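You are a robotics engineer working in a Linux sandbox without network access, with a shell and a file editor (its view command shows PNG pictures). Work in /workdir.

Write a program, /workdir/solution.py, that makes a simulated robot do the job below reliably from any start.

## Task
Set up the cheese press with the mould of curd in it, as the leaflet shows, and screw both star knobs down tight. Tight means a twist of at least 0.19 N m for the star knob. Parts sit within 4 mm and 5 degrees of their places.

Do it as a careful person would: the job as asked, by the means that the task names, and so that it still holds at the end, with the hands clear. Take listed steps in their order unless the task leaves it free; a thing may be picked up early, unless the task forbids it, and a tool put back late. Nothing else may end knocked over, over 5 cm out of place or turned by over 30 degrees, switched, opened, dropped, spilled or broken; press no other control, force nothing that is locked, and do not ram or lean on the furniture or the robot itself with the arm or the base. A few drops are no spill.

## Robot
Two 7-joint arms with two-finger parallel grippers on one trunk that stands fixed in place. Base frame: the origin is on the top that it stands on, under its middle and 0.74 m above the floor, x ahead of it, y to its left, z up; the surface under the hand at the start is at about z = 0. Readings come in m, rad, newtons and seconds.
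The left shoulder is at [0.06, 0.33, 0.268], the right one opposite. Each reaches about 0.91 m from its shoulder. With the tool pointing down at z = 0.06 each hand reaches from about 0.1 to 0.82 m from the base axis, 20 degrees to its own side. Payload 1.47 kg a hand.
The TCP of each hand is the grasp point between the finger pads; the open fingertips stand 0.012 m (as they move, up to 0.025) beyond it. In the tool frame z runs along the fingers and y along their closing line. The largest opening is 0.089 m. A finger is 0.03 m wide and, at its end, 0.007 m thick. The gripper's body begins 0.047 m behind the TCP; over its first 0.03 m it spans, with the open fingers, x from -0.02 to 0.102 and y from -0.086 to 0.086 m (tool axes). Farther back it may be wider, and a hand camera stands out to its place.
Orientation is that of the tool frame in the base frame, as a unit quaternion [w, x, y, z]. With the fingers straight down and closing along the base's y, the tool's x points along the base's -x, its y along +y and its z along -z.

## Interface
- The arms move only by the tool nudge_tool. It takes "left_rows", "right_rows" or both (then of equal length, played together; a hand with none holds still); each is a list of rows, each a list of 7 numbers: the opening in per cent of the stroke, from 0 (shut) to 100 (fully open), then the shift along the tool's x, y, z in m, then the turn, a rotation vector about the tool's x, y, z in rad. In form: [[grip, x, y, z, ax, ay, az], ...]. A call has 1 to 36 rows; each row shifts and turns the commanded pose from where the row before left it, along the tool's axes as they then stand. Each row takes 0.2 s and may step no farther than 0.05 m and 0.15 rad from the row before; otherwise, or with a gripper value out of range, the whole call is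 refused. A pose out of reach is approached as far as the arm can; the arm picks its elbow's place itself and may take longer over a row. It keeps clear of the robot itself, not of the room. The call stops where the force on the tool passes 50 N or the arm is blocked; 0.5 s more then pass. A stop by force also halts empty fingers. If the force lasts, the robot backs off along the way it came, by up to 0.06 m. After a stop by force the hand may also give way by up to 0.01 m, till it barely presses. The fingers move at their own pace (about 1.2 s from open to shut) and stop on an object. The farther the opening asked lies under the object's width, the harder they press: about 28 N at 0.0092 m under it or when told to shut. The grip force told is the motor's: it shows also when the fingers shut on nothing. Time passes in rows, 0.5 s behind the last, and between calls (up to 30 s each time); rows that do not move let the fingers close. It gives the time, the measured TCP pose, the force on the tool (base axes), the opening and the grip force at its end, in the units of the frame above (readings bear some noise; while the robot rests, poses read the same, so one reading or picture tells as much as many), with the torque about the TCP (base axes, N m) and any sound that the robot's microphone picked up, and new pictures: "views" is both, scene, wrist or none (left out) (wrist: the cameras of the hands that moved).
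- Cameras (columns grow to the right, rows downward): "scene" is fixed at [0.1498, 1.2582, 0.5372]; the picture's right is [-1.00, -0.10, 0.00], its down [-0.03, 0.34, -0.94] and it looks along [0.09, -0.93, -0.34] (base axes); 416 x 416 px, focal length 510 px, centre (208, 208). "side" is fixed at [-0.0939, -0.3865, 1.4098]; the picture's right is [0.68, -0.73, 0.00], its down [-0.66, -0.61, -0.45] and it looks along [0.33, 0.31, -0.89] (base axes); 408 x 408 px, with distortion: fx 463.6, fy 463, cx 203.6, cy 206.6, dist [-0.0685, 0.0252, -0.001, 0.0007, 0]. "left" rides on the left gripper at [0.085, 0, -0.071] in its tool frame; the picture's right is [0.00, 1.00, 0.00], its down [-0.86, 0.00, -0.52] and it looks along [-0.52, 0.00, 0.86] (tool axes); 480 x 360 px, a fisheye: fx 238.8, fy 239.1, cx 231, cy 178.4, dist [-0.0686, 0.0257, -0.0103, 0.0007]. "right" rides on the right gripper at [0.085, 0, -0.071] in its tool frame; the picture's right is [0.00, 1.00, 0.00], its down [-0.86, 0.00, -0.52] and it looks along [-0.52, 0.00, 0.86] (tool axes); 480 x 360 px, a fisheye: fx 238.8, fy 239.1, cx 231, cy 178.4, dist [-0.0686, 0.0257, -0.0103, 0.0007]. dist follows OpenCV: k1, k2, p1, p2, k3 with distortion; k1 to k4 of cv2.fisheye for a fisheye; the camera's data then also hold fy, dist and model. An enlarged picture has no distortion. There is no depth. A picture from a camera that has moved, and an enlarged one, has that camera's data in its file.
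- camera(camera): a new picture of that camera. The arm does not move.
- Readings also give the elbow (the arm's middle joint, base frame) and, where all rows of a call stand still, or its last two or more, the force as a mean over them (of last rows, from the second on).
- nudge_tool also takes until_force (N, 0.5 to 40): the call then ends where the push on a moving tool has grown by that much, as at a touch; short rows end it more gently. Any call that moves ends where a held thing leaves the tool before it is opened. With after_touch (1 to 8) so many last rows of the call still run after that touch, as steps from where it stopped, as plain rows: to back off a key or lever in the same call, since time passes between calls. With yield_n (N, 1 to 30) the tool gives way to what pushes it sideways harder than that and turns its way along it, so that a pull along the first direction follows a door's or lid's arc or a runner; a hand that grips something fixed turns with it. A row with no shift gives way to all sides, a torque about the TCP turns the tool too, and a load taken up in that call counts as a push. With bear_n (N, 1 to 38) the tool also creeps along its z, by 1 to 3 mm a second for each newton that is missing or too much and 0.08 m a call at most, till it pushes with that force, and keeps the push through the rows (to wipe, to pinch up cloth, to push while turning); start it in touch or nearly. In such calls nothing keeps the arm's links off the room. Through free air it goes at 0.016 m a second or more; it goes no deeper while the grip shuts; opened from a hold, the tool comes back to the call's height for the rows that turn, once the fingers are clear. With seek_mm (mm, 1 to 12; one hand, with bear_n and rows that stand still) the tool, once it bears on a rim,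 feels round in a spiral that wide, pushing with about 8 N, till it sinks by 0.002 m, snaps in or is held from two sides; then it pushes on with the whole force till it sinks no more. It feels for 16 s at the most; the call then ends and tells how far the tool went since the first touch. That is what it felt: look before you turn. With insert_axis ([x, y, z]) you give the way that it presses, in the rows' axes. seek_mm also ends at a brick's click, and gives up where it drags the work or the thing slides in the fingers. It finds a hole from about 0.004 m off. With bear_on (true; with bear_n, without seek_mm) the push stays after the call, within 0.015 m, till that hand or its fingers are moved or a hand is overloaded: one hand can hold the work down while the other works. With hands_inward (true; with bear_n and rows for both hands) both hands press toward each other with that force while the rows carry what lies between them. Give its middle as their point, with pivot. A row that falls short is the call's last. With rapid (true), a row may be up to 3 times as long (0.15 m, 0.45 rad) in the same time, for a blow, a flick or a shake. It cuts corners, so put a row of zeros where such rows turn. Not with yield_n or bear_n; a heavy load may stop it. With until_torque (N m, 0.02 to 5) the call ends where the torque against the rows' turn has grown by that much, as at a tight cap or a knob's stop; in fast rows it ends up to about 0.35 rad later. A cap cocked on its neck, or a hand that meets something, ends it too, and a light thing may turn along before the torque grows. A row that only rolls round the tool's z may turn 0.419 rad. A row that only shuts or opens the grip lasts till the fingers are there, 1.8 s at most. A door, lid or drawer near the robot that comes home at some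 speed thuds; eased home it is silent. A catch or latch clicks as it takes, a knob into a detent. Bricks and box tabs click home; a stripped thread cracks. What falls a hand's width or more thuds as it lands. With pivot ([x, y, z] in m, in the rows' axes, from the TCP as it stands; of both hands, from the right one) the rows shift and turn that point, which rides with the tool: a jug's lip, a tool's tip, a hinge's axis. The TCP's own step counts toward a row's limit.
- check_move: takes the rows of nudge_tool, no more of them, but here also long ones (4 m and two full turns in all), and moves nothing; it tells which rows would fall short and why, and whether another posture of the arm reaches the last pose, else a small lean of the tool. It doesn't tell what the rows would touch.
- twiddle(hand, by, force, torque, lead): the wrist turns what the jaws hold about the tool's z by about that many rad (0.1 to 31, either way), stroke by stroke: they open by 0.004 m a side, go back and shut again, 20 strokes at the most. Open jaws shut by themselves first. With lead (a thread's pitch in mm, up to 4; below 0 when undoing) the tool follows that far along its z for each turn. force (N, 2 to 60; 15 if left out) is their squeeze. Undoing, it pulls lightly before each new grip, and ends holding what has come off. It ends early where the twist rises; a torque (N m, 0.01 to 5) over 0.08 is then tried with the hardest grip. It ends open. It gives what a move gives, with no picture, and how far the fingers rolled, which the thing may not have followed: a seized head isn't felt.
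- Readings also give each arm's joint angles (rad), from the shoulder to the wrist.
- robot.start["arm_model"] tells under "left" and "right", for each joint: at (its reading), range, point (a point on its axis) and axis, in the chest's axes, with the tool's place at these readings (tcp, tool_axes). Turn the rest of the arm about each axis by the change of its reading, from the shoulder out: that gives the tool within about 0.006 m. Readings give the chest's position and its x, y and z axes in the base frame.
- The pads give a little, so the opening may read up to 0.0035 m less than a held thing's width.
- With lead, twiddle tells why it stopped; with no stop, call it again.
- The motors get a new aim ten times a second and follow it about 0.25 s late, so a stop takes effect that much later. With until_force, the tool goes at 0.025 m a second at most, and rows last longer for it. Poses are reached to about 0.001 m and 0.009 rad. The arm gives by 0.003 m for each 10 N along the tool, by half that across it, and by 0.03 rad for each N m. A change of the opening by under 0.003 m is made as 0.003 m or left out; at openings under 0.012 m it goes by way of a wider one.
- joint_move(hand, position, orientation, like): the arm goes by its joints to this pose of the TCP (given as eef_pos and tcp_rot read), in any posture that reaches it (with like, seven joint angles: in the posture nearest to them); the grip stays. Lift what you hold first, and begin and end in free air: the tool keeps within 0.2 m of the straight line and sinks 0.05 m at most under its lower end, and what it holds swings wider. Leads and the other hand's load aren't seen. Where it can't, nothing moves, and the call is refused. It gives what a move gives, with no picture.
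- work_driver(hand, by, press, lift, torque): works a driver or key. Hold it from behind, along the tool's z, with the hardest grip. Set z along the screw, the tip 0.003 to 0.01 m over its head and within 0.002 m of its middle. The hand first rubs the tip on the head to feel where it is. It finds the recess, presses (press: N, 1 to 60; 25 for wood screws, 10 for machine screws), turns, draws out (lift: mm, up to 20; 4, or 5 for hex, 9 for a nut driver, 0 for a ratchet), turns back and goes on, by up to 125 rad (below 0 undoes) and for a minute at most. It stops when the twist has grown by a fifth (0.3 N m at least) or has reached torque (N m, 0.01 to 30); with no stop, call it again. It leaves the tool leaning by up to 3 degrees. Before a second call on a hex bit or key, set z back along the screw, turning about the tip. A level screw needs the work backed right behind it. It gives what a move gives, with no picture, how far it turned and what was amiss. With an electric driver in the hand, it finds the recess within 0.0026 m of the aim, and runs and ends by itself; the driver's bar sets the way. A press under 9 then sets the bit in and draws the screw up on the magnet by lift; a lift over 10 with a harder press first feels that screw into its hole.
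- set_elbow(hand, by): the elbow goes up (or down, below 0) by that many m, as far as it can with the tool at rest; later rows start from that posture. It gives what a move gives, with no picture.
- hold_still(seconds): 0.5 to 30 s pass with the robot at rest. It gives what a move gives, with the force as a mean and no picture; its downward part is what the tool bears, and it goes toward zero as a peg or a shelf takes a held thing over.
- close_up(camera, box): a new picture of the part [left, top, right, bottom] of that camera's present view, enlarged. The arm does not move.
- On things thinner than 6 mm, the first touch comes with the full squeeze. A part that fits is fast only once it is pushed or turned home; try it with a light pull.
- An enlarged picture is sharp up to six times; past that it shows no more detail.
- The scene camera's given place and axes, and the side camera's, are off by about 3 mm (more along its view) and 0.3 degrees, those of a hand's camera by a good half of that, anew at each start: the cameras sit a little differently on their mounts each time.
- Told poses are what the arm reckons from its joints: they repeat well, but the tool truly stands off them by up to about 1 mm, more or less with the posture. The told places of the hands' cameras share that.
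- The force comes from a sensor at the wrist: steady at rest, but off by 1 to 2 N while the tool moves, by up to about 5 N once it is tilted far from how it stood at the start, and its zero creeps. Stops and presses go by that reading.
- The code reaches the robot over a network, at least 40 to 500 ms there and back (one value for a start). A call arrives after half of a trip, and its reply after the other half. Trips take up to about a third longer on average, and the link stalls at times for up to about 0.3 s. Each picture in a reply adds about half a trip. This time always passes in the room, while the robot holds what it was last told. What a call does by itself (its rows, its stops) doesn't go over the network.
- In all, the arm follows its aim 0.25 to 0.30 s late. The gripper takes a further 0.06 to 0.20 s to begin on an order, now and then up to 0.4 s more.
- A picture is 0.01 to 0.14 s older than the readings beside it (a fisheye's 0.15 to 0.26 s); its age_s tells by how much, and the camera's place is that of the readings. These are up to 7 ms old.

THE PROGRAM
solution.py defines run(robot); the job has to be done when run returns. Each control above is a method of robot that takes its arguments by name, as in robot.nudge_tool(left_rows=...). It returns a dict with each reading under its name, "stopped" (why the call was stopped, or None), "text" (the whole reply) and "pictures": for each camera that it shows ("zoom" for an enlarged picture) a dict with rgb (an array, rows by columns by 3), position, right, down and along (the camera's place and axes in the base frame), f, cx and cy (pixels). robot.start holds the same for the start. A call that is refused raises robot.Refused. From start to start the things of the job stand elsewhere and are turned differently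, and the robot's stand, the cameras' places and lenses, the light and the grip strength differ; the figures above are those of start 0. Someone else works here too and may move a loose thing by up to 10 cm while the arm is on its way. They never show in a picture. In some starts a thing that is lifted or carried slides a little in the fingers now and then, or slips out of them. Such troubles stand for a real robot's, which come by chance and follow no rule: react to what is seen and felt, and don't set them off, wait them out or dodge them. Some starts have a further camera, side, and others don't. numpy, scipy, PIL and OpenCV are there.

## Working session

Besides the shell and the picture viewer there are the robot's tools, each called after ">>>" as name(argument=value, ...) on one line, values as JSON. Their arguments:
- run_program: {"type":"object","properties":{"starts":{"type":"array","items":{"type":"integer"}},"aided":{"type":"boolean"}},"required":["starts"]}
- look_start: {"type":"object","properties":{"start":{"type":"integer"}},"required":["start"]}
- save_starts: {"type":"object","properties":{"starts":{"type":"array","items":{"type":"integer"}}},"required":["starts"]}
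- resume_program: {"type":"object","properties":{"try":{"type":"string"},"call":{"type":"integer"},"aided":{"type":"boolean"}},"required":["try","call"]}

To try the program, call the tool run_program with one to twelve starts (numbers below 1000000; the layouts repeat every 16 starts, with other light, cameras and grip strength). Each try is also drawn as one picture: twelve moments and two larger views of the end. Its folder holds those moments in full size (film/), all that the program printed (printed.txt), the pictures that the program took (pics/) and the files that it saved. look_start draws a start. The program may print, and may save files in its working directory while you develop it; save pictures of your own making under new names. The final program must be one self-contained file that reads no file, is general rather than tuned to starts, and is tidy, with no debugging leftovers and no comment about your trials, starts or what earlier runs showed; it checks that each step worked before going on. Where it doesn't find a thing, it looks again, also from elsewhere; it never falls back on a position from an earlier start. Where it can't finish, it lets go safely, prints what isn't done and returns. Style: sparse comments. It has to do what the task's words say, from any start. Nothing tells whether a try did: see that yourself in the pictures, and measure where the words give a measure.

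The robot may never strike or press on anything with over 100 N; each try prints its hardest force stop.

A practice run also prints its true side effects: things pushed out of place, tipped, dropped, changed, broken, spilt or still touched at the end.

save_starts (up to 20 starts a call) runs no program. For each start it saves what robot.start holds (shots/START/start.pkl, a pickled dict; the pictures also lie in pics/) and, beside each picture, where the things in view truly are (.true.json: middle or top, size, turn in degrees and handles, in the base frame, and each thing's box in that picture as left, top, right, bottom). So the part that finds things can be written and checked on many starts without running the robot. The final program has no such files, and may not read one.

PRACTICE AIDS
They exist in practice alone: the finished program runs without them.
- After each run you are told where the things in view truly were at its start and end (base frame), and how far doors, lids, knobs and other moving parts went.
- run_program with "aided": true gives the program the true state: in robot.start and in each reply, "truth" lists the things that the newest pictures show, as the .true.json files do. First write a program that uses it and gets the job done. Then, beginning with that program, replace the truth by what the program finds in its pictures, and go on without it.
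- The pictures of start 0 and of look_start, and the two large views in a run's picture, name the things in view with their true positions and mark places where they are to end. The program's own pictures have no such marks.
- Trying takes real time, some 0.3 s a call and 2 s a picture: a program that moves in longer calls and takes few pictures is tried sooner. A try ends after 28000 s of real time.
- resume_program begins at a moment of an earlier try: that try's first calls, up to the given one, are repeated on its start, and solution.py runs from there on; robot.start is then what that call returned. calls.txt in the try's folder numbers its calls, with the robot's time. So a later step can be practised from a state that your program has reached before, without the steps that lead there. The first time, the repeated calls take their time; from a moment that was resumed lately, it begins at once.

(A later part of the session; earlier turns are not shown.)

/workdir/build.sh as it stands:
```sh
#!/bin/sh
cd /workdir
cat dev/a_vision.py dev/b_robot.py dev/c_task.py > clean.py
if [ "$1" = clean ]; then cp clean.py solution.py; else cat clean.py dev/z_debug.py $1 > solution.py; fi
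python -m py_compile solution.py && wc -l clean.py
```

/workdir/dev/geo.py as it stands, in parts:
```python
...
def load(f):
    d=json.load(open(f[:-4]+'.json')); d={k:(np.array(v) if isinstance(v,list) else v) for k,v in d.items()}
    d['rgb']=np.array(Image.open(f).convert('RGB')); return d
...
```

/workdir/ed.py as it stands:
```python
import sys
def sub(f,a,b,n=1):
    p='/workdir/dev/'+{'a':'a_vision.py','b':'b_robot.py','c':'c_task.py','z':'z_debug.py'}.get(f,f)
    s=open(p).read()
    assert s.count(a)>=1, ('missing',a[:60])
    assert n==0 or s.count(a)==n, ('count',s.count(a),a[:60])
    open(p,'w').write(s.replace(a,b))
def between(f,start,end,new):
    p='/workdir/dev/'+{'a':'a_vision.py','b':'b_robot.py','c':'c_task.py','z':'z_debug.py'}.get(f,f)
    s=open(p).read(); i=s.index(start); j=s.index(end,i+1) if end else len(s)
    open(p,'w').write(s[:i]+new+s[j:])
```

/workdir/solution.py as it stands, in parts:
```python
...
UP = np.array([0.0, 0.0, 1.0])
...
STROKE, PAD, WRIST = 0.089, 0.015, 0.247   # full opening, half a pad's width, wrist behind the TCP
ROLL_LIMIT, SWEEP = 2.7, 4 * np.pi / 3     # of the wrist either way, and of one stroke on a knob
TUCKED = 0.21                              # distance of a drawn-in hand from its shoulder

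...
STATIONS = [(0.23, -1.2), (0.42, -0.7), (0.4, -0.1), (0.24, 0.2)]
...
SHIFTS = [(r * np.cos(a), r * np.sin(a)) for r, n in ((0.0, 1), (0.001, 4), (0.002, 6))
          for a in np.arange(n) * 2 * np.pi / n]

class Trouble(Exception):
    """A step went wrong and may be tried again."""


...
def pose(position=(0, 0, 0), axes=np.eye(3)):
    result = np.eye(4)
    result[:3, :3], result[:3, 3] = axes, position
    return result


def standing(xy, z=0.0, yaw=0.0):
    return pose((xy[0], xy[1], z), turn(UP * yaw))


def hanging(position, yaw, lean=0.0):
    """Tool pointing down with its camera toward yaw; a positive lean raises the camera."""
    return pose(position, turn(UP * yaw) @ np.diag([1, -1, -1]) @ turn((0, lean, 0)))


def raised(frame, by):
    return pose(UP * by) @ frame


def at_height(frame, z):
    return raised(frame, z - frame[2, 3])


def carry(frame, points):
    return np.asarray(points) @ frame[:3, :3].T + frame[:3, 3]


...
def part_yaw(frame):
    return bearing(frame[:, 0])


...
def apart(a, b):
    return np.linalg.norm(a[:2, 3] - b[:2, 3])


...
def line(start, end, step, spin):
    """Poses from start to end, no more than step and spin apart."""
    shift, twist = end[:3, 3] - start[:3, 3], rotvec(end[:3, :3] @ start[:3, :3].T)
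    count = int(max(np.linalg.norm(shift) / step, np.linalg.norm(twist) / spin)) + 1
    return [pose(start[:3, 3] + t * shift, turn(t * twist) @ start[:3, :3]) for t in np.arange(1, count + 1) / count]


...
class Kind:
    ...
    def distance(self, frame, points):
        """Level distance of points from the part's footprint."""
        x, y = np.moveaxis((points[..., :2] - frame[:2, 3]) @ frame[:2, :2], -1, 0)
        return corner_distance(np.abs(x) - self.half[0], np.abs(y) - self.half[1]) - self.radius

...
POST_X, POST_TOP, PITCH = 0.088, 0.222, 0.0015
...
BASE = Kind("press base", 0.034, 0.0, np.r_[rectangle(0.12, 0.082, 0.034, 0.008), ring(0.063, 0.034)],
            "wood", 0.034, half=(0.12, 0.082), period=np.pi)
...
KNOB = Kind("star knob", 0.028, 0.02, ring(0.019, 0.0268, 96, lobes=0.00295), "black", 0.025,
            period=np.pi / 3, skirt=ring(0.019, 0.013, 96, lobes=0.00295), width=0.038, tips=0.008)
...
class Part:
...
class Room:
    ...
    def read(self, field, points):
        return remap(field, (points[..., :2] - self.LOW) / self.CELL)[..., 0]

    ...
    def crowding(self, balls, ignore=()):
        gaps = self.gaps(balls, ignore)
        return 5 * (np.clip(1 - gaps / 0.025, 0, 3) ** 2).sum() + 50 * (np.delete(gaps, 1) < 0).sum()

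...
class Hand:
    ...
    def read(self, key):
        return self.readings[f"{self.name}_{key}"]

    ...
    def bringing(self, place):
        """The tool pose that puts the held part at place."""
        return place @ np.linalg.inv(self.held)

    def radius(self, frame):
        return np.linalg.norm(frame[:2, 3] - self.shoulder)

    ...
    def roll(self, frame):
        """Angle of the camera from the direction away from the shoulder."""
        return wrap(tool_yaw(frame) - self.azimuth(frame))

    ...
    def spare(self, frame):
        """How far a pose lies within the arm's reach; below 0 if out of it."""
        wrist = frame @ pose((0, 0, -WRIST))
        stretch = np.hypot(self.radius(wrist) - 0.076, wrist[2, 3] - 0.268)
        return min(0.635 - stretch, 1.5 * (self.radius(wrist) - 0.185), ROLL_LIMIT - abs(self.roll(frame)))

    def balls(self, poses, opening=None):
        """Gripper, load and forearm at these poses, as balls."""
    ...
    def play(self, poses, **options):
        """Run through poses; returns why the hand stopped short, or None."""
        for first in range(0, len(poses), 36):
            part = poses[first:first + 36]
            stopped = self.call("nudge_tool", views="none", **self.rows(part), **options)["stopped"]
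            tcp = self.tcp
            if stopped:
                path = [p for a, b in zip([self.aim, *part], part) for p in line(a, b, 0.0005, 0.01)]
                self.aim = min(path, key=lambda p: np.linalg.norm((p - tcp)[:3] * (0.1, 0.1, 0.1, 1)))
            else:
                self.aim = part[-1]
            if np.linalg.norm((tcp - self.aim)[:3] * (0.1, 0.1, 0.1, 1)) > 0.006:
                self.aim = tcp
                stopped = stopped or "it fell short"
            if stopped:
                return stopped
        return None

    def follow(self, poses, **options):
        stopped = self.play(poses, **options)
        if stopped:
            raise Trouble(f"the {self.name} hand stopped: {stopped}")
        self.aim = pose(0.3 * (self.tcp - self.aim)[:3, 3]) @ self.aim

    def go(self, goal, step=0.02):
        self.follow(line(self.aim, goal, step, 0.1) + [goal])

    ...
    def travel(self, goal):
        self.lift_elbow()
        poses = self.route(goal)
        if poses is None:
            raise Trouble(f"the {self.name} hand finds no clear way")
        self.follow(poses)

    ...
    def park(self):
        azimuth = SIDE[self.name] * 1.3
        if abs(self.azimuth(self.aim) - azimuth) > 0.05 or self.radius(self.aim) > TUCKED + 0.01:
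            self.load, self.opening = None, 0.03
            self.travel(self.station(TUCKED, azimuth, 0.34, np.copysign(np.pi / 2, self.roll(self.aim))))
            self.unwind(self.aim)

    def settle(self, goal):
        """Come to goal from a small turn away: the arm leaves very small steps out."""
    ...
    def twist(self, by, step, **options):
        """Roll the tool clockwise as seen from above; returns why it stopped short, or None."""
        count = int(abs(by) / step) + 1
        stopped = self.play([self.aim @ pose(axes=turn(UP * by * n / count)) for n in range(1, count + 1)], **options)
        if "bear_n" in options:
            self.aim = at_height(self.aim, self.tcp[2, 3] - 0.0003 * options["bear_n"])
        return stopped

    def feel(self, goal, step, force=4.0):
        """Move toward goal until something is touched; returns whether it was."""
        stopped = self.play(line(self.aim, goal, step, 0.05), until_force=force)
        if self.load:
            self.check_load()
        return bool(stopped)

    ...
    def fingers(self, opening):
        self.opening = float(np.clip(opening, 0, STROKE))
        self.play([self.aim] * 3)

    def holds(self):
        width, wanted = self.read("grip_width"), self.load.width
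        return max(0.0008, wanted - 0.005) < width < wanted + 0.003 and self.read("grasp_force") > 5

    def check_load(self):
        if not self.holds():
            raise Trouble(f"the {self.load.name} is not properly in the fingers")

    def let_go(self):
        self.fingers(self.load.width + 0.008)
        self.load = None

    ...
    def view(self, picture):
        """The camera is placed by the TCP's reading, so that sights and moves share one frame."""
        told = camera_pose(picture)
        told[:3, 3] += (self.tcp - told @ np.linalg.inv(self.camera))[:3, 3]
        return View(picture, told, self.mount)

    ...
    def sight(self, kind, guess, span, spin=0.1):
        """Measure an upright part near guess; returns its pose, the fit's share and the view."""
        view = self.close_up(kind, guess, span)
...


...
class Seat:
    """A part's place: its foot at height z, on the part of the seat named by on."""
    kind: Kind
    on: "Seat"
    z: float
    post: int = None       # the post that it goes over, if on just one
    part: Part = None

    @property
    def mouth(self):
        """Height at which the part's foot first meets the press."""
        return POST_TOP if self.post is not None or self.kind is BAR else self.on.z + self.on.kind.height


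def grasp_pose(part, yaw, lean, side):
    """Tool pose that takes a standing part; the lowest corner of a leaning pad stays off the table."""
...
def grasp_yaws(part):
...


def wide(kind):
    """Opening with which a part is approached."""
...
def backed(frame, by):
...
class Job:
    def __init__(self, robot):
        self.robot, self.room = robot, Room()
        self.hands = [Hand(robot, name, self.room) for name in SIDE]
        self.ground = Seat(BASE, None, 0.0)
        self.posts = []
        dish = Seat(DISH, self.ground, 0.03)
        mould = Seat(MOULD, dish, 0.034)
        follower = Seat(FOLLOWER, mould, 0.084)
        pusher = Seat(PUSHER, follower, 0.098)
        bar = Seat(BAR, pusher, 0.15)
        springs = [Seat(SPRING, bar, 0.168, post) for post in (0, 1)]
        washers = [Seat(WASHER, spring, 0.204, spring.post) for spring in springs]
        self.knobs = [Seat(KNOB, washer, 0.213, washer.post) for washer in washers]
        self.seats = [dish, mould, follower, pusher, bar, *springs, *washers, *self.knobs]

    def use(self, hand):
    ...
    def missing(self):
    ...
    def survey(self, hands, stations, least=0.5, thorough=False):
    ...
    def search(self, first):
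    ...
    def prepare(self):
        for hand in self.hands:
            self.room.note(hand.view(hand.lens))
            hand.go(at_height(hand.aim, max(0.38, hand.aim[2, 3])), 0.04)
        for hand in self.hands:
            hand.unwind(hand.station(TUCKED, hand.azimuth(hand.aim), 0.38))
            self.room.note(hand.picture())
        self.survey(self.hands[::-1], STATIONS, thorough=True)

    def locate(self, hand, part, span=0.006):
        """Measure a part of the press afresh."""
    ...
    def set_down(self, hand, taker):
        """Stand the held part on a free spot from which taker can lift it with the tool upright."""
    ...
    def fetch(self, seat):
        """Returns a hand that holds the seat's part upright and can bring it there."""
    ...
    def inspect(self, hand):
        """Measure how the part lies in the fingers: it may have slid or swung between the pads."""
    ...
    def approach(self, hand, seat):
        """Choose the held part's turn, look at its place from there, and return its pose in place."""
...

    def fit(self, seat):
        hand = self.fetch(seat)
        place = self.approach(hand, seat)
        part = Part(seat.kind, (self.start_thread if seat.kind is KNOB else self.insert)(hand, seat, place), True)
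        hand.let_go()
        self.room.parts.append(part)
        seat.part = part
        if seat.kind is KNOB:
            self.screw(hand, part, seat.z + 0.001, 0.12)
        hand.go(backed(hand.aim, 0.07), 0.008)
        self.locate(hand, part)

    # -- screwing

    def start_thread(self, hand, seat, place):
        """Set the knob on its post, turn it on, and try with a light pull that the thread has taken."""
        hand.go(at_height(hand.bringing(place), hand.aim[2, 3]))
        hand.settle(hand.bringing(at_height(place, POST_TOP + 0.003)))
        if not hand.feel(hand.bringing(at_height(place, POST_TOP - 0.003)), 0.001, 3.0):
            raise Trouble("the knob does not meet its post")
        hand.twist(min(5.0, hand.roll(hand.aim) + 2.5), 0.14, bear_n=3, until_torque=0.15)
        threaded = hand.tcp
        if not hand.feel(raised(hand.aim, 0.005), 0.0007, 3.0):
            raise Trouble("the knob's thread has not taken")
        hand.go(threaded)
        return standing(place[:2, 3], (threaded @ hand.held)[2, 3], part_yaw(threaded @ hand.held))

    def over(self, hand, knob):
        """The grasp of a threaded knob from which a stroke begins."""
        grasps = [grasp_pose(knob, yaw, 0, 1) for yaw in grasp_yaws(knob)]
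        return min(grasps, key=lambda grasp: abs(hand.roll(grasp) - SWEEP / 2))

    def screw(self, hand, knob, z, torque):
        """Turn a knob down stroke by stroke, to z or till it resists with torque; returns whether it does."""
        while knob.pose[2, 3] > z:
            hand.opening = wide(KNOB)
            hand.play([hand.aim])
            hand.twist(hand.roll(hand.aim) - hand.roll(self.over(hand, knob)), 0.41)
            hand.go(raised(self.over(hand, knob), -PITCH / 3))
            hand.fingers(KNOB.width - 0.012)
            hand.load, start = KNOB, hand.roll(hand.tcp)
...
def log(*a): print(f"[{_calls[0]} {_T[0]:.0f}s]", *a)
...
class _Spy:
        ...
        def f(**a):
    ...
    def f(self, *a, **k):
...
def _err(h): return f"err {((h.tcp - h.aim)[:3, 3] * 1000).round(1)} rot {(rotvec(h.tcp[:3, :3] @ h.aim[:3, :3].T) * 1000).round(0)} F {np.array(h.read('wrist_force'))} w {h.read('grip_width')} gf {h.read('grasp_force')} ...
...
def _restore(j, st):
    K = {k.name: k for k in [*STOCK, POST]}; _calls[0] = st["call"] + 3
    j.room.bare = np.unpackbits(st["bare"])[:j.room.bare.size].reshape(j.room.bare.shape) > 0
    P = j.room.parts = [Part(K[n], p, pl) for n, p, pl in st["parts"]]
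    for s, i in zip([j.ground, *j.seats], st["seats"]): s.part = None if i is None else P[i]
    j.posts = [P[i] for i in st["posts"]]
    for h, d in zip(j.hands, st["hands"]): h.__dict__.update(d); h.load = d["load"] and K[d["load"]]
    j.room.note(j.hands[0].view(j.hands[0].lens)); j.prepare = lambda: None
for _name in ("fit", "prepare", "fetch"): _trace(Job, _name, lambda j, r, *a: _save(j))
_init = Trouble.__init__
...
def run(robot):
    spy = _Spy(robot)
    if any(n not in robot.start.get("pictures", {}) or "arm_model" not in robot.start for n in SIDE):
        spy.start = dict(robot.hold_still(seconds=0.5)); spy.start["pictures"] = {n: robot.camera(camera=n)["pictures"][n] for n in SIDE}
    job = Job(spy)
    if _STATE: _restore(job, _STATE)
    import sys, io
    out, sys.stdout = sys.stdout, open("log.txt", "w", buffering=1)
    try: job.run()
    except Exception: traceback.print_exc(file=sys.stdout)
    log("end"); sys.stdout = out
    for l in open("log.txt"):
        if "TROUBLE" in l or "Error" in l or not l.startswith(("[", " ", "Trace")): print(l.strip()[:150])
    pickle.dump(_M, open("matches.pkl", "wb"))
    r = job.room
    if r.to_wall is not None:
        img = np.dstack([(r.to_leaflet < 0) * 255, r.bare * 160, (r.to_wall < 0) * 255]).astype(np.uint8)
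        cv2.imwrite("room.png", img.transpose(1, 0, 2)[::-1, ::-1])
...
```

```bash
cd /workdir && cp -r dev dev_bak1 && python - <<'EOF'
from ed import *
sub('a','TUCKED = 0.21 ','TIGHT = 0.29                               # twist to reach on a knob, with a margin over the 0.19 asked\nTUCKED = 0.21 ')
sub('b','''        return min(0.635 - stretch, 1.5 * (self.radius(wrist) - 0.185), ROLL_LIMIT - abs(self.roll(frame)))
''','''        other = min(np.linalg.norm(f[:2, 3] - self.shoulder * (1, -1)) for f in (frame, wrist))
        return min(0.635 - stretch, 1.5 * (self.radius(wrist) - 0.185), other - 0.22, ROLL_LIMIT - abs(self.roll(frame)))
''')
sub('b','''        stopped = self.play(poses, **options)
        if stopped:
            raise''','''        stopped = self.play(poses, **options)
        if stopped == SHORT and np.linalg.norm((poses[-1] - self.aim)[:3] * (0.1, 0.1, 0.1, 1)) < 0.025:
            stopped = self.play(line(self.aim, poses[-1], 0.005, 0.05), **options)
        if stopped:
            raise''')
sub('b','stopped = stopped or "it fell short"','stopped = stopped or SHORT')
sub('a','''

class Trouble(Exception):''','''SHORT = "it fell short"


class Trouble(Exception):''')
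between('c','    def fit(self, seat):',None,'''    def fit(self, seat):
        hand = self.fetch(seat)
        place = self.approach(hand, seat)
        place = (self.start_thread if seat.kind is KNOB else self.insert)(hand, seat, place)
        seat.part = Part(seat.kind, place, True)
        self.room.parts.append(seat.part)
        hand.let_go()
        if seat.kind is not KNOB:
            hand.go(backed(hand.aim, 0.07), 0.008)
            seat.done = self.seated(hand, seat, place)

    def seated(self, hand, seat, place):
        """Whether the hand's camera shows the seat's part in its place."""
        found, share, _ = hand.sight(seat.kind, place, 0.006, 0.03)
        return share > 0.5 and apart(found, place) < 0.004

    def look_at(self, part):
        """Bring an empty hand to where it sees a part of the press; returns that hand."""
        top = carry(part.pose, UP * part.kind.height)
        top[2] = max(top[2] + 0.06, 0.2)
        views = []
        for hand in self.hands:
            for yaw in np.arange(24) * np.pi / 12:
                goal = hanging(top, yaw) @ pose((-0.02, 0, 0))
                if hand.spare(goal) > 0.02:
                    cost = self.room.crowding(hand.balls([goal], STROKE)) + 3 * hand.radius(goal) + 0.3 * abs(hand.roll(goal))
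                    views.append((cost + 5 * (not hand.calibrated), hand, goal))
        _, hand, goal = min(views, key=lambda view: view[0])
        self.use(hand).opening = STROKE
        hand.travel(goal)
        return hand

    def review(self, seat):
        """After a mishap, see whether the seat's part has come into its place all the same."""
        if seat.part:
            self.room.parts.remove(seat.part)
            seat.part = None
        if seat.on.part and seat.kind in self.missing():
            cue = seat.on.part if seat.post is None else self.posts[seat.post]
            part = Part(seat.kind, standing(cue.pose[:2, 3], seat.z, part_yaw(self.ground.part.pose)), True)
            self.room.parts.append(part)
            try:
                seat.done = self.seated(self.look_at(part), seat, part.pose)
            finally:
                if seat.done:
                    seat.part = part
                else:
                    self.room.parts.remove(part)

    # -- screwing

    def start_thread(self, hand, seat, place):
        """Set the knob on its post, turn it on, and try with a light pull that the thread has taken."""
        hand.go(at_height(hand.bringing(place), hand.aim[2, 3]))
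        for shift in SHIFTS[:5]:
            aim = pose((*shift, 0)) @ place
            hand.settle(hand.bringing(at_height(aim, POST_TOP + 0.003)))
            if not hand.feel(hand.bringing(at_height(aim, POST_TOP - 0.004)), 0.001, 3.0):
                raise Trouble("the knob does not meet its post")
            start = hand.roll(hand.aim)
            hand.twist(min(5.0, start + 2.5), 0.14, bear_n=3, until_torque=0.15)
            threaded = hand.tcp
            if hand.feel(raised(hand.aim, 0.005), 0.0007, 3.0):
                hand.play([threaded] * 2)
                return standing(place[:2, 3], (threaded @ hand.held)[2, 3], part_yaw(threaded @ hand.held))
            hand.go(raised(hand.aim, 0.01))
            hand.twist(hand.roll(hand.aim) - start, 0.3)
            self.inspect(hand)
        raise Trouble("the knob's thread does not take")

    def over(self, hand, knob):
        """The grasp of a threaded knob from which a stroke begins."""
        grasps = [grasp_pose(knob, yaw, 0, 1) for yaw in grasp_yaws(knob)]
        return min(grasps, key=lambda grasp: abs(hand.roll(grasp) - SWEEP / 2))

    def tighten(self, hand, zero):
        """Turn on in small steps, reading the twist at rest; returns whether the knob is tight."""
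        for _ in range(16):
            hand.twist(0.035, 0.04)
            log("tighten", hand.read("torque"), zero)
            if hand.read("torque")[2] - zero > TIGHT:
                return True
        return False

    def screw(self, seat):
        """Turn a threaded knob down, stroke by stroke, till it is tight."""
        knob = seat.part
        hand = min(self.hands, key=lambda h: apart(h.aim, knob.pose))
        hand.opening = wide(KNOB)
        if np.linalg.norm((hand.aim - self.over(hand, knob))[:3, 3]) > 0.01:
            hand = self.look_at(knob)
            found, share, _ = hand.sight(KNOB, knob.pose, 0.004, np.pi / 6)
            if share < 0.4:
                raise Trouble("the knob is not seen on its post")
            knob.pose = standing(knob.pose[:2, 3], knob.pose[2, 3], part_yaw(found))
            hand.opening = wide(KNOB)
            hand.travel(raised(self.over(hand, knob), 0.04))
            if hand.feel(self.over(hand, knob), 0.004):
                raise Trouble("the fingers meet something at the knob")
        for _ in range(14):
            hand.play([hand.aim])
            hand.twist(hand.roll(hand.aim) - hand.roll(self.over(hand, knob)), 0.41)
            hand.go(raised(self.over(hand, knob), -PITCH / 3))
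            zero, start = hand.read("torque")[2], hand.roll(hand.tcp)
            hand.fingers(KNOB.width - 0.012)
            if not hand.holds(KNOB):
                raise Trouble("the knob is not properly in the fingers")
            seat.done = bool(hand.twist(SWEEP, 0.3, until_torque=0.12)) and self.tighten(hand, zero)
            turned = start - hand.roll(hand.tcp)
            knob.pose = knob.pose @ standing((0, 0), -PITCH * turned / (2 * np.pi), -turned)
            log("stroke", round(turned, 2), "z", round(knob.pose[2, 3] * 1000, 2), seat.done, "T", hand.read("torque"), _err(hand))
            hand.opening = wide(KNOB)
            if seat.done:
                hand.fingers(hand.opening)
                hand.go(backed(hand.aim, 0.07), 0.008)
                return
        raise Trouble("the knob does not come tight")

    # -- the whole

    def recover(self):
        """Empty the hands and lift them clear."""
        for hand in self.hands:
            hand.play([hand.aim])
            if hand.load and not hand.holds():
                hand.let_go()
            elif not hand.load and hand.read("grasp_force") > 5:
                hand.fingers(hand.read("grip_width") + 0.012)
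            over_press = self.posts and BASE.distance(self.ground.part.pose, hand.aim[:3, 3]) < 0.03
            rise = (0.24 if over_press else 0.06) - (hand.foot if hand.load else hand.aim[2, 3] - 0.03)
            if rise > 0:
                hand.play(line(hand.aim, backed(hand.aim, rise), 0.004, 0.1), until_force=15)
            if hand.load:
                hand.check_load()
                self.set_down(hand, hand)

    def persist(self, step):
        """Try a step, and after each mishap tidy up and try it again."""
        for attempt in range(ATTEMPTS):
            try:
                if attempt:
                    self.recover()
                return step(attempt)
            except (Trouble, self.robot.Refused) as trouble:
                print(trouble)
        raise Trouble("giving up")

    def complete(self, seat, again):
        if again and seat.kind is not KNOB and not seat.done:
            self.review(seat)
        if not seat.part:
            self.fit(seat)
        if seat.kind is KNOB and not seat.done:
            self.screw(seat)
        if not seat.done:
            raise Trouble(f"the {seat.kind.name} is not seen in its place")

    def withdraw(self, _):
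        self.recover()
        for hand in self.hands:
            hand.park()

    def run(self):
        try:
            self.persist(lambda again: self.search(self.hands[0]) if again else self.prepare())
            for seat in self.seats:
                self.persist(lambda again: self.complete(seat, again))
        except Trouble:
            print("Not done:", ", ".join(seat.kind.name for seat in self.seats if not seat.done))
        else:
            print("The press is set up and both knobs are tight.")
        try:
            self.persist(self.withdraw)
        except Trouble:
            print("The hands could not be drawn in.")


def run(robot):
    Job(robot).run()
''')
sub('c','''    part: Part = None

''','''    part: Part = None
    done: bool = False

''')
sub('c','''        self.survey(self.hands[::-1], STATIONS, thorough=True)
''','''        self.survey(self.hands[::-1], STATIONS, thorough=True)
        self.search(self.hands[0])
''')
sub('c','        self.knobs = [Seat(KNOB','        knobs = [Seat(KNOB')
sub('c','*washers, *self.knobs]','*washers, *knobs]')
sub('b','''    def holds(self):
        width, wanted = self.read("grip_width"), self.load.width
''','''    def holds(self, kind=None):
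        width, wanted = self.read("grip_width"), (kind or self.load).width
''')
sub('a','TUCKED = 0.21 ','ATTEMPTS = 6\nTUCKED = 0.21 ')
sub('z','''for _name in ("fit", "prepare", "fetch")''','''for _name in ("complete", "prepare", "fetch")''')
sub('z','''    for s, i in zip([j.ground, *j.seats], st["seats"]): s.part = None if i is None else P[i]''','''    for s, i in zip([j.ground, *j.seats], st["seats"]): s.part = None if i is None else P[i]; s.done = i is not None''')
sub('z','''        if "TROUBLE" in l or "Error" in l or not l.startswith(("[", " ", "Trace")): print(l.strip()[:150])''','''        if "TROUBLE" in l or "Error" in l or l.startswith(("Not done", "The ")): print(l.strip()[:130])''')
EOF
./build.sh; python -c "
import solution"
```

```text
1253 clean.py
```

```bash
cd /workdir && python - <<'EOF'
from ed import *
sub('c','''            start = hand.roll(hand.aim)
            hand.twist(min(5.0''','''            hand.held = np.linalg.inv(hand.tcp) @ at_height(hand.tcp @ hand.held, POST_TOP)
            start = hand.roll(hand.aim)
            hand.twist(min(5.0''')
EOF
./build.sh
```

```text
1254 clean.py
```

>>> run_program(starts=[100,101,102])

```text
start 100: the program ran to its end; ended at 1002 s after 557 calls; force stops 0; side effects: none; picture: runs/026_start100/film.png
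truly, at the start (base frame, m): press base middle [0.368, -0.1, 0.111], turned -90.0 degrees; whey dish middle [0.419, 0.187, 0.012], turned -109.0 degrees; curd mould middle [0.399, -0.529, 0.037], turned 42.0 degrees; follower disc middle [0.151, 0.038, 0.019], turned 37.0 degrees; pusher block middle [0.26, -0.483, 0.032], turned -5.0 degrees; press bar middle [0.158, -0.141, 0.009], turned 39.0 degrees; press spring middle [0.344, 0.324, 0.018], turned -1.0 degrees; thrust washer middle [0.201, -0.35, 0.005], turned 135.0 degrees; press spring middle [0.187, 0.174, 0.018], turned 72.0 degrees; thrust washer middle [0.538, -0.275, 0.005], turned 88.0 degrees; star knob middle [0.312, -0.348, 0.014], turned -80.0 degrees; star knob middle [0.379, -0.338, 0.014], turned -144.0 degrees; leaflet middle [0.628, 0.222, 0.133], turned -85.0 degrees
truly, at the end (base frame, m): press base middle [0.368, -0.1, 0.111], turned -90.0 degrees; whey dish middle [0.369, -0.101, 0.042], turned -151.0 degrees; curd mould middle [0.37, -0.101, 0.071], turned 160.0 degrees; follower disc middle [0.37, -0.101, 0.103], turned -8.0 degrees; pusher block middle [0.37, -0.101, 0.129], turned 69.0 degrees; press bar middle [0.369, -0.1, 0.159], turned 90.0 degrees; press spring middle [0.368, -0.188, 0.186], turned -179.0 degrees; thrust washer middle [0.368, -0.012, 0.208], turned -171.0 degrees; press spring middle [0.369, -0.012, 0.186], turned 67.0 degrees; thrust washer middle [0.368, -0.189, 0.208], turned 114.0 degrees; star knob middle [0.368, -0.188, 0.228], turned 88.0 degrees; star knob middle [0.369, -0.012, 0.228], turned 41.0 degrees
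[228 370s] TROUBLE the left hand stopped: stopped in row 7 (left hand): the held thing left the tool; the commanded pose is now th
The press is set up and both knobs are tight.

start 101: the program ran to its end; ended at 767 s after 582 calls; force stops 0; side effects: none; picture: runs/026_start101/film.png
truly, at the start (base frame, m): press base middle [0.357, 0.042, 0.111], turned -84.0 degrees; whey dish middle [0.379, 0.269, 0.012], turned -105.0 degrees; curd mould middle [0.459, -0.242, 0.037], turned -113.0 degrees; follower disc middle [0.292, 0.44, 0.019], turned 164.0 degrees; pusher block middle [0.261, -0.367, 0.032], turned 51.0 degrees; press bar middle [0.207, 0.04, 0.009], turned -91.0 degrees; press spring middle [0.167, 0.19, 0.018], turned 93.0 degrees; thrust washer middle [0.142, -0.054, 0.005], turned -11.0 degrees; press spring middle [0.083, 0.178, 0.018], turned -125.0 degrees; thrust washer middle [0.342, -0.147, 0.005], turned 31.0 degrees; star knob middle [0.351, -0.366, 0.014], turned -48.0 degrees; star knob middle [0.524, -0.015, 0.014], turned 75.0 degrees; leaflet middle [0.635, 0.302, 0.133], turned -88.0 degrees
truly, at the end (base frame, m): press base middle [0.357, 0.042, 0.111], turned -84.0 degrees; whey dish middle [0.357, 0.041, 0.042], turned 153.0 degrees; curd mould middle [0.221, -0.123, 0.049], turned 109.0 degrees; follower disc middle [0.292, 0.44, 0.019], turned 164.0 degrees; pusher block middle [0.261, -0.367, 0.032], turned 51.0 degrees; press bar middle [0.207, 0.04, 0.009], turned -91.0 degrees; press spring middle [0.167, 0.19, 0.018], turned 93.0 degrees; thrust washer middle [0.142, -0.054, 0.005], turned -11.0 degrees; press spring middle [0.083, 0.178, 0.018], turned -125.0 degrees; thrust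 washer middle [0.342, -0.147, 0.005], turned 31.0 degrees; star knob middle [0.351, -0.366, 0.014], turned -48.0 degrees; star knob middle [0.524, -0.015, 0.014], turned 75.0 degrees
[127 164s] TROUBLE the right hand stopped: stopped in row 10 (right hand): the held thing left the tool; the commanded pose is now
[218 285s] TROUBLE not found: curd mould
[306 405s] TROUBLE not found: curd mould
[398 518s] TROUBLE not found: curd mould
[488 638s] TROUBLE not found: curd mould
[577 759s] TROUBLE not found: curd mould
[577 759s] TROUBLE giving up
Not done: curd mould, follower disc, pusher block, press bar, press spring, press spring, thrust washer, thrust washer, star knob,

start 102: the program ran to its end; ended at 1106 s after 668 calls; force stops 0; side effects: none; picture: runs/026_start102/film.png
truly, at the start (base frame, m): press base middle [0.38, -0.142, 0.111], turned -166.0 degrees; whey dish middle [0.338, 0.123, 0.012], turned -19.0 degrees; curd mould middle [0.343, -0.448, 0.037], turned -143.0 degrees; follower disc middle [0.118, 0.202, 0.019], turned 56.0 degrees; pusher block middle [0.216, -0.457, 0.032], turned -138.0 degrees; press bar middle [0.176, -0.116, 0.009], turned -95.0 degrees; press spring middle [0.22, 0.324, 0.018], turned 14.0 degrees; thrust washer middle [-0.011, -0.256, 0.005], turned -108.0 degrees; press spring middle [0.189, 0.078, 0.018], turned 5.0 degrees; thrust washer middle [0.244, -0.316, 0.005], turned 90.0 degrees; star knob middle [0.097, -0.209, 0.014], turned -115.0 degrees; star knob middle [0.102, -0.134, 0.014], turned -148.0 degrees; leaflet middle [0.551, 0.205, 0.133], turned -91.0 degrees
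truly, at the end (base frame, m): press base middle [0.38, -0.142, 0.111], turned -166.0 degrees; whey dish middle [0.382, -0.141, 0.042], turned -48.0 degrees; curd mould middle [0.383, -0.141, 0.071], turned -115.0 degrees; follower disc middle [0.385, -0.14, 0.103], turned 89.0 degrees; pusher block middle [0.386, -0.14, 0.129], turned -49.0 degrees; press bar middle [0.485, -0.359, 0.009], turned 162.0 degrees; press spring middle [0.22, 0.324, 0.018], turned 14.0 degrees; thrust washer middle [-0.011, -0.256, 0.005], turned -108.0 degrees; press spring middle [0.189, 0.078, 0.018], turned 5.0 degrees; thrust washer middle [0.244, -0.316, 0.005], turned 90.0 degrees; star knob middle [0.097, -0.209, 0.014], turned -115.0 degrees; star knob middle [0.102, -0.134, 0.014], turned -148.0 degrees
[227 354s] TROUBLE the left hand stopped: stopped in row 6 (left hand): the held thing left the tool; the commanded pose is now th
[362 604s] TROUBLE the press bar does not go into its place
[442 731s] TROUBLE the press bar does not go into its place
[519 855s] TROUBLE the press bar does not go into its place
[525 867s] TROUBLE the right hand stopped: stopped in row 13 (right hand): the held thing left the tool; the commanded pose is now
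[636 1051s] TROUBLE the press bar does not go into its place
[662 1095s] TROUBLE the right hand stopped: stopped in row 8 (right hand): the held thing left the tool; the commanded pose is now
[662 1095s] TROUBLE giving up
Not done: press bar, press spring, press spring, thrust washer, thrust washer, star knob, star knob
```

```bash
cd /workdir && for s in 100 101 102; do echo "== $s"; grep -E "FITTED|TROUBLE|TOOK|STOP|TEXT" runs/026_start$s/log.txt | cut -c1-210; done
```

```text
== 100
[81 110s] TOOK left whey dish lean 0 held [ -0.2985 -59.5     35.7608] q [ 0.25  -0.19   0.278  2.578  0.08   0.749 -0.4  ]
[92 128s] === FITTED whey dish [368.5  -99.9   30.   -30.08   0.  ] rel base [ 0.  0. 30.]
[125 179s] TOOK right curd mould lean 0 held [-0.719  47.3    78.8655] q [-0.808 -0.133  0.394  2.443  0.07   0.822  0.059]
[138 203s] === FITTED curd mould [ 368.87 -101.27   34.    119.85    0.  ] rel base [-1.3662 -0.3731 34.    ]
[151 223s] TOOK right follower disc lean 0 held [ 0.2652 -0.     42.1979] q [-0.014 -0.518  1.321  2.484  0.653  0.913 -0.478]
[166 249s] === FITTED follower disc [ 369.78 -101.31   84.    -45.22    0.  ] rel base [-1.4063 -1.2859 84.    ]
[175 267s] TOOK right pusher block lean 0 held [ 0.2831 -0.     36.9991] q [-0.464 -0.653 -0.213  2.925 -0.171  0.866  0.262]
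[185 287s] === FITTED pusher block [ 370.54 -101.45   98.     74.86    0.  ] rel base [-1.5464 -2.0415 98.    ]
[195 303s] TOOK right press bar lean 0 held [-33.155  -0.     27.2  ] q [ 0.592 -0.761  0.506  2.939  0.428  0.939  0.038]
[215 343s] === FITTED press bar [ 368.41 -100.49  150.     89.67    0.  ] rel base [ -0.5909   0.0928 150.    ]
[228 370s] STOP nudge_tool stopped in row 7 (left hand): the held thing left the tool; the commanded pose is now the measured one
[228 370s] TROUBLE the left hand stopped: stopped in row 7 (left hand): the held thing left the tool; the commanded pose is now the measured one
[270 439s] TOOK left press spring lean 0 held [-0.3302 -0.     28.5006] q [ 0.176 -0.494 -0.173  2.834 -0.106  0.798  0.101]
[300 489s] TOOK right press spring lean 0 held [ 0.4095 -0.     29.0028] q [-1.    -0.478  2.119  2.009  0.511  0.932 -1.504]
[317 518s] === FITTED press spring [ 368.16 -188.41  168.   -149.      0.  ] rel base [-88.5085   0.0749 168.    ]
[330 550s] TOOK left press spring lean 0 held [ 0.181 -0.    28.899] q [ 1.635 -1.257 -0.838  3.014 -0.81   1.34   0.75 ]
[357 594s] === FITTED press spring [367.59 -12.25 168.    -0.14   0.  ] rel base [ 87.6436   1.172  168.    ]
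[369 620s] TOOK right thrust washer lean 0 held [-0.1757 -0.     26.301 ] q [-0.393  0.208  0.52   2.15  -0.138  0.817  0.216]
[383 643s] === FITTED thrust washer [ 367.96 -188.46  204.     30.06    0.  ] rel base [-88.5596   0.2758 204.    ]
[393 659s] TOOK right thrust washer lean -20 held [10.4621 -0.     28.7563] q [-0.494 -0.661  0.316  2.887  0.197  1.253 -0.108]
[415 692s] TOOK right thrust washer lean 0 held [-0.1017 -0.     26.3998] q [-0.625 -0.564  0.176  2.88   0.131  0.824 -0.038]
[425 711s] === FITTED thrust washer [368.7  -12.6  204.    57.51   0.  ] rel base [ 87.2978   0.056  204.    ]
[434 727s] TOOK right star knob lean 0 held [ 0.0447 -0.     32.0001] q [-0.431 -0.672  0.405  2.915  0.321  0.888  0.03 ]
[445 752s] === FITTED star knob [ 367.82 -188.63  220.9  -118.66    0.  ] rel base [-88.7254   0.4147 220.8973]
[480 844s] STOP nudge_tool stopped in row 6 (right hand): the torque grew by the amount asked; the commanded pose is now the measured one
[499 872s] TOOK right star knob lean 0 held [ 0.0392 -0.     32.5004] q [-0.312 -0.358  0.298  2.724  0.154  0.764  0.283]
[510 897s] === FITTED star knob [368.79 -12.7  221.   -97.67   0.  ] rel base [ 87.199   -0.034  221.0004]
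[545 983s] STOP nudge_tool stopped in row 7 (right hand): the torque grew by the amount asked; the commanded pose is now the measured one
== 101
[82 96s] TOOK left whey dish lean 0 held [ 0.0742 59.5    35.4   ] q [ 0.033 -0.403 -0.017  2.772 -0.01   0.773  0.311]
[92 113s] === FITTED whey dish [357.25  40.54  30.   -83.96   0.  ] rel base [ 0. -0. 30.]
[125 161s] TOOK right curd mould lean 0 held [ 0.1651 47.3    78.3265] q [-0.267 -0.094  0.597  2.4    0.073  0.82   0.017]
[127 164s] STOP nudge_tool stopped in row 10 (right hand): the held thing left the tool; the commanded pose is now the measured one
[127 164s] TEXT t: 163.7 | left_eef_pos: [0.1161, 0.5321, 0.3397] | left_tcp_rot: [-0.001, 0.991, -0.134, -0.001] | left_wrist_force: [0.1, 0.2, 0.2] | left_torque: [-0.03, 0.01, 0.0] | left_grip_width: 0.03 | 
[127 164s] TROUBLE the right hand stopped: stopped in row 10 (right hand): the held thing left the tool; the commanded pose is now the measured one
[218 285s] TROUBLE not found: curd mould
[306 405s] TROUBLE not found: curd mould
[398 518s] TROUBLE not found: curd mould
[488 638s] TROUBLE not found: curd mould
[577 759s] TROUBLE not found: curd mould
[577 759s] TROUBLE giving up
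== 102
[140 208s] TOOK right whey dish lean 0 held [-0.3491 59.5    35.4878] q [ 0.508  0.483  0.698  1.847 -0.372  0.946  0.658]
[152 229s] === FITTED whey dish [ 380.34 -141.93   30.    -46.36    0.  ] rel base [-0.  0. 30.]
[161 244s] TOOK right curd mould lean 0 held [ 0.0101 47.3    78.5252] q [-0.291 -0.454  0.051  2.742  0.035  0.855 -0.007]
[172 265s] === FITTED curd mould [ 381.48 -141.57   34.     28.78    0.  ] rel base [ 1.1903  0.0757 34.    ]
[204 319s] TOOK left follower disc lean -20 held [14.2005 -0.     42.8319] q [ 0.85  -0.682  0.269  2.902  0.171  1.262 -0.096]
[225 352s] TOOK left follower disc lean 0 held [-0.3845 -0.     42.2001] q [ 0.59  -0.522  0.127  2.854  0.091  0.808 -0.15 ]
[227 354s] STOP nudge_tool stopped in row 6 (left hand): the held thing left the tool; the commanded pose is now the measured one
[227 354s] TEXT t: 354.4 | left_eef_pos: [0.3147, 0.0551, 0.2208] | left_tcp_rot: [-0.003, 0.896, -0.443, -0.002] | left_wrist_force: [0.0, 0.3, 0.0] | left_torque: [-0.04, -0.03, -0.02] | left_grip_width: 0.00
[227 354s] TROUBLE the left hand stopped: stopped in row 6 (left hand): the held thing left the tool; the commanded pose is now the measured one
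[259 428s] TOOK right follower disc lean 0 held [ 0.0746 -0.     41.7986] q [ 0.14   0.405  1.009  2.072 -0.438  0.899  0.346]
[269 449s] === FITTED follower disc [ 382.77 -140.68   84.     -1.27    0.  ] rel base [ 2.6518  0.6289 84.    ]
[278 469s] TOOK right pusher block lean 0 held [ 0.0165 -0.     35.0995] q [ 0.18  -1.377 -0.925  2.998 -0.911  1.464  0.85 ]
[289 491s] === FITTED pusher block [ 383.72 -139.8    98.     88.75    0.  ] rel base [ 3.7831  1.2603 98.    ]
[302 512s] TOOK right press bar lean 0 held [-32.6488  -0.      27.8054] q [ 0.59  -0.618  0.574  2.848  0.424  0.878 -0.681]
[362 604s] TROUBLE the press bar does not go into its place
[385 645s] TOOK right press bar lean 0 held [-32.4736  -0.      27.3248] q [-0.206  0.099  0.117  2.258 -0.019  0.782  0.269]
[442 731s] TROUBLE the press bar does not go into its place
[462 768s] TOOK right press bar lean 0 held [-32.5709  -0.      27.7   ] q [-0.147  0.098  0.054  2.258 -0.009  0.785  0.274]
[519 855s] TROUBLE the press bar does not go into its place
[525 867s] STOP nudge_tool stopped in row 13 (right hand): the held thing left the tool; the commanded pose is now the measured one
[525 867s] TEXT t: 866.6 | left_eef_pos: [0.1163, 0.5323, 0.3399] | left_tcp_rot: [-0.001, 0.991, -0.135, -0.001] | left_wrist_force: [-1.0, -0.1, 0.4] | left_torque: [0.03, -0.16, -0.03] | left_grip_width: 0.0
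[525 867s] TROUBLE the right hand stopped: stopped in row 13 (right hand): the held thing left the tool; the commanded pose is now the measured one
[570 953s] TOOK right press bar lean 0 held [-33.0674  -0.      26.7769] q [-0.613  0.117  0.524  2.253 -0.087  0.787  0.319]
[636 1051s] TROUBLE the press bar does not go into its place
[662 1095s] STOP nudge_tool stopped in row 8 (right hand): the held thing left the tool; the commanded pose is now the measured one
[662 1095s] TROUBLE the right hand stopped: stopped in row 8 (right hand): the held thing left the tool; the commanded pose is now the measured one
[662 1095s] TROUBLE giving up
```

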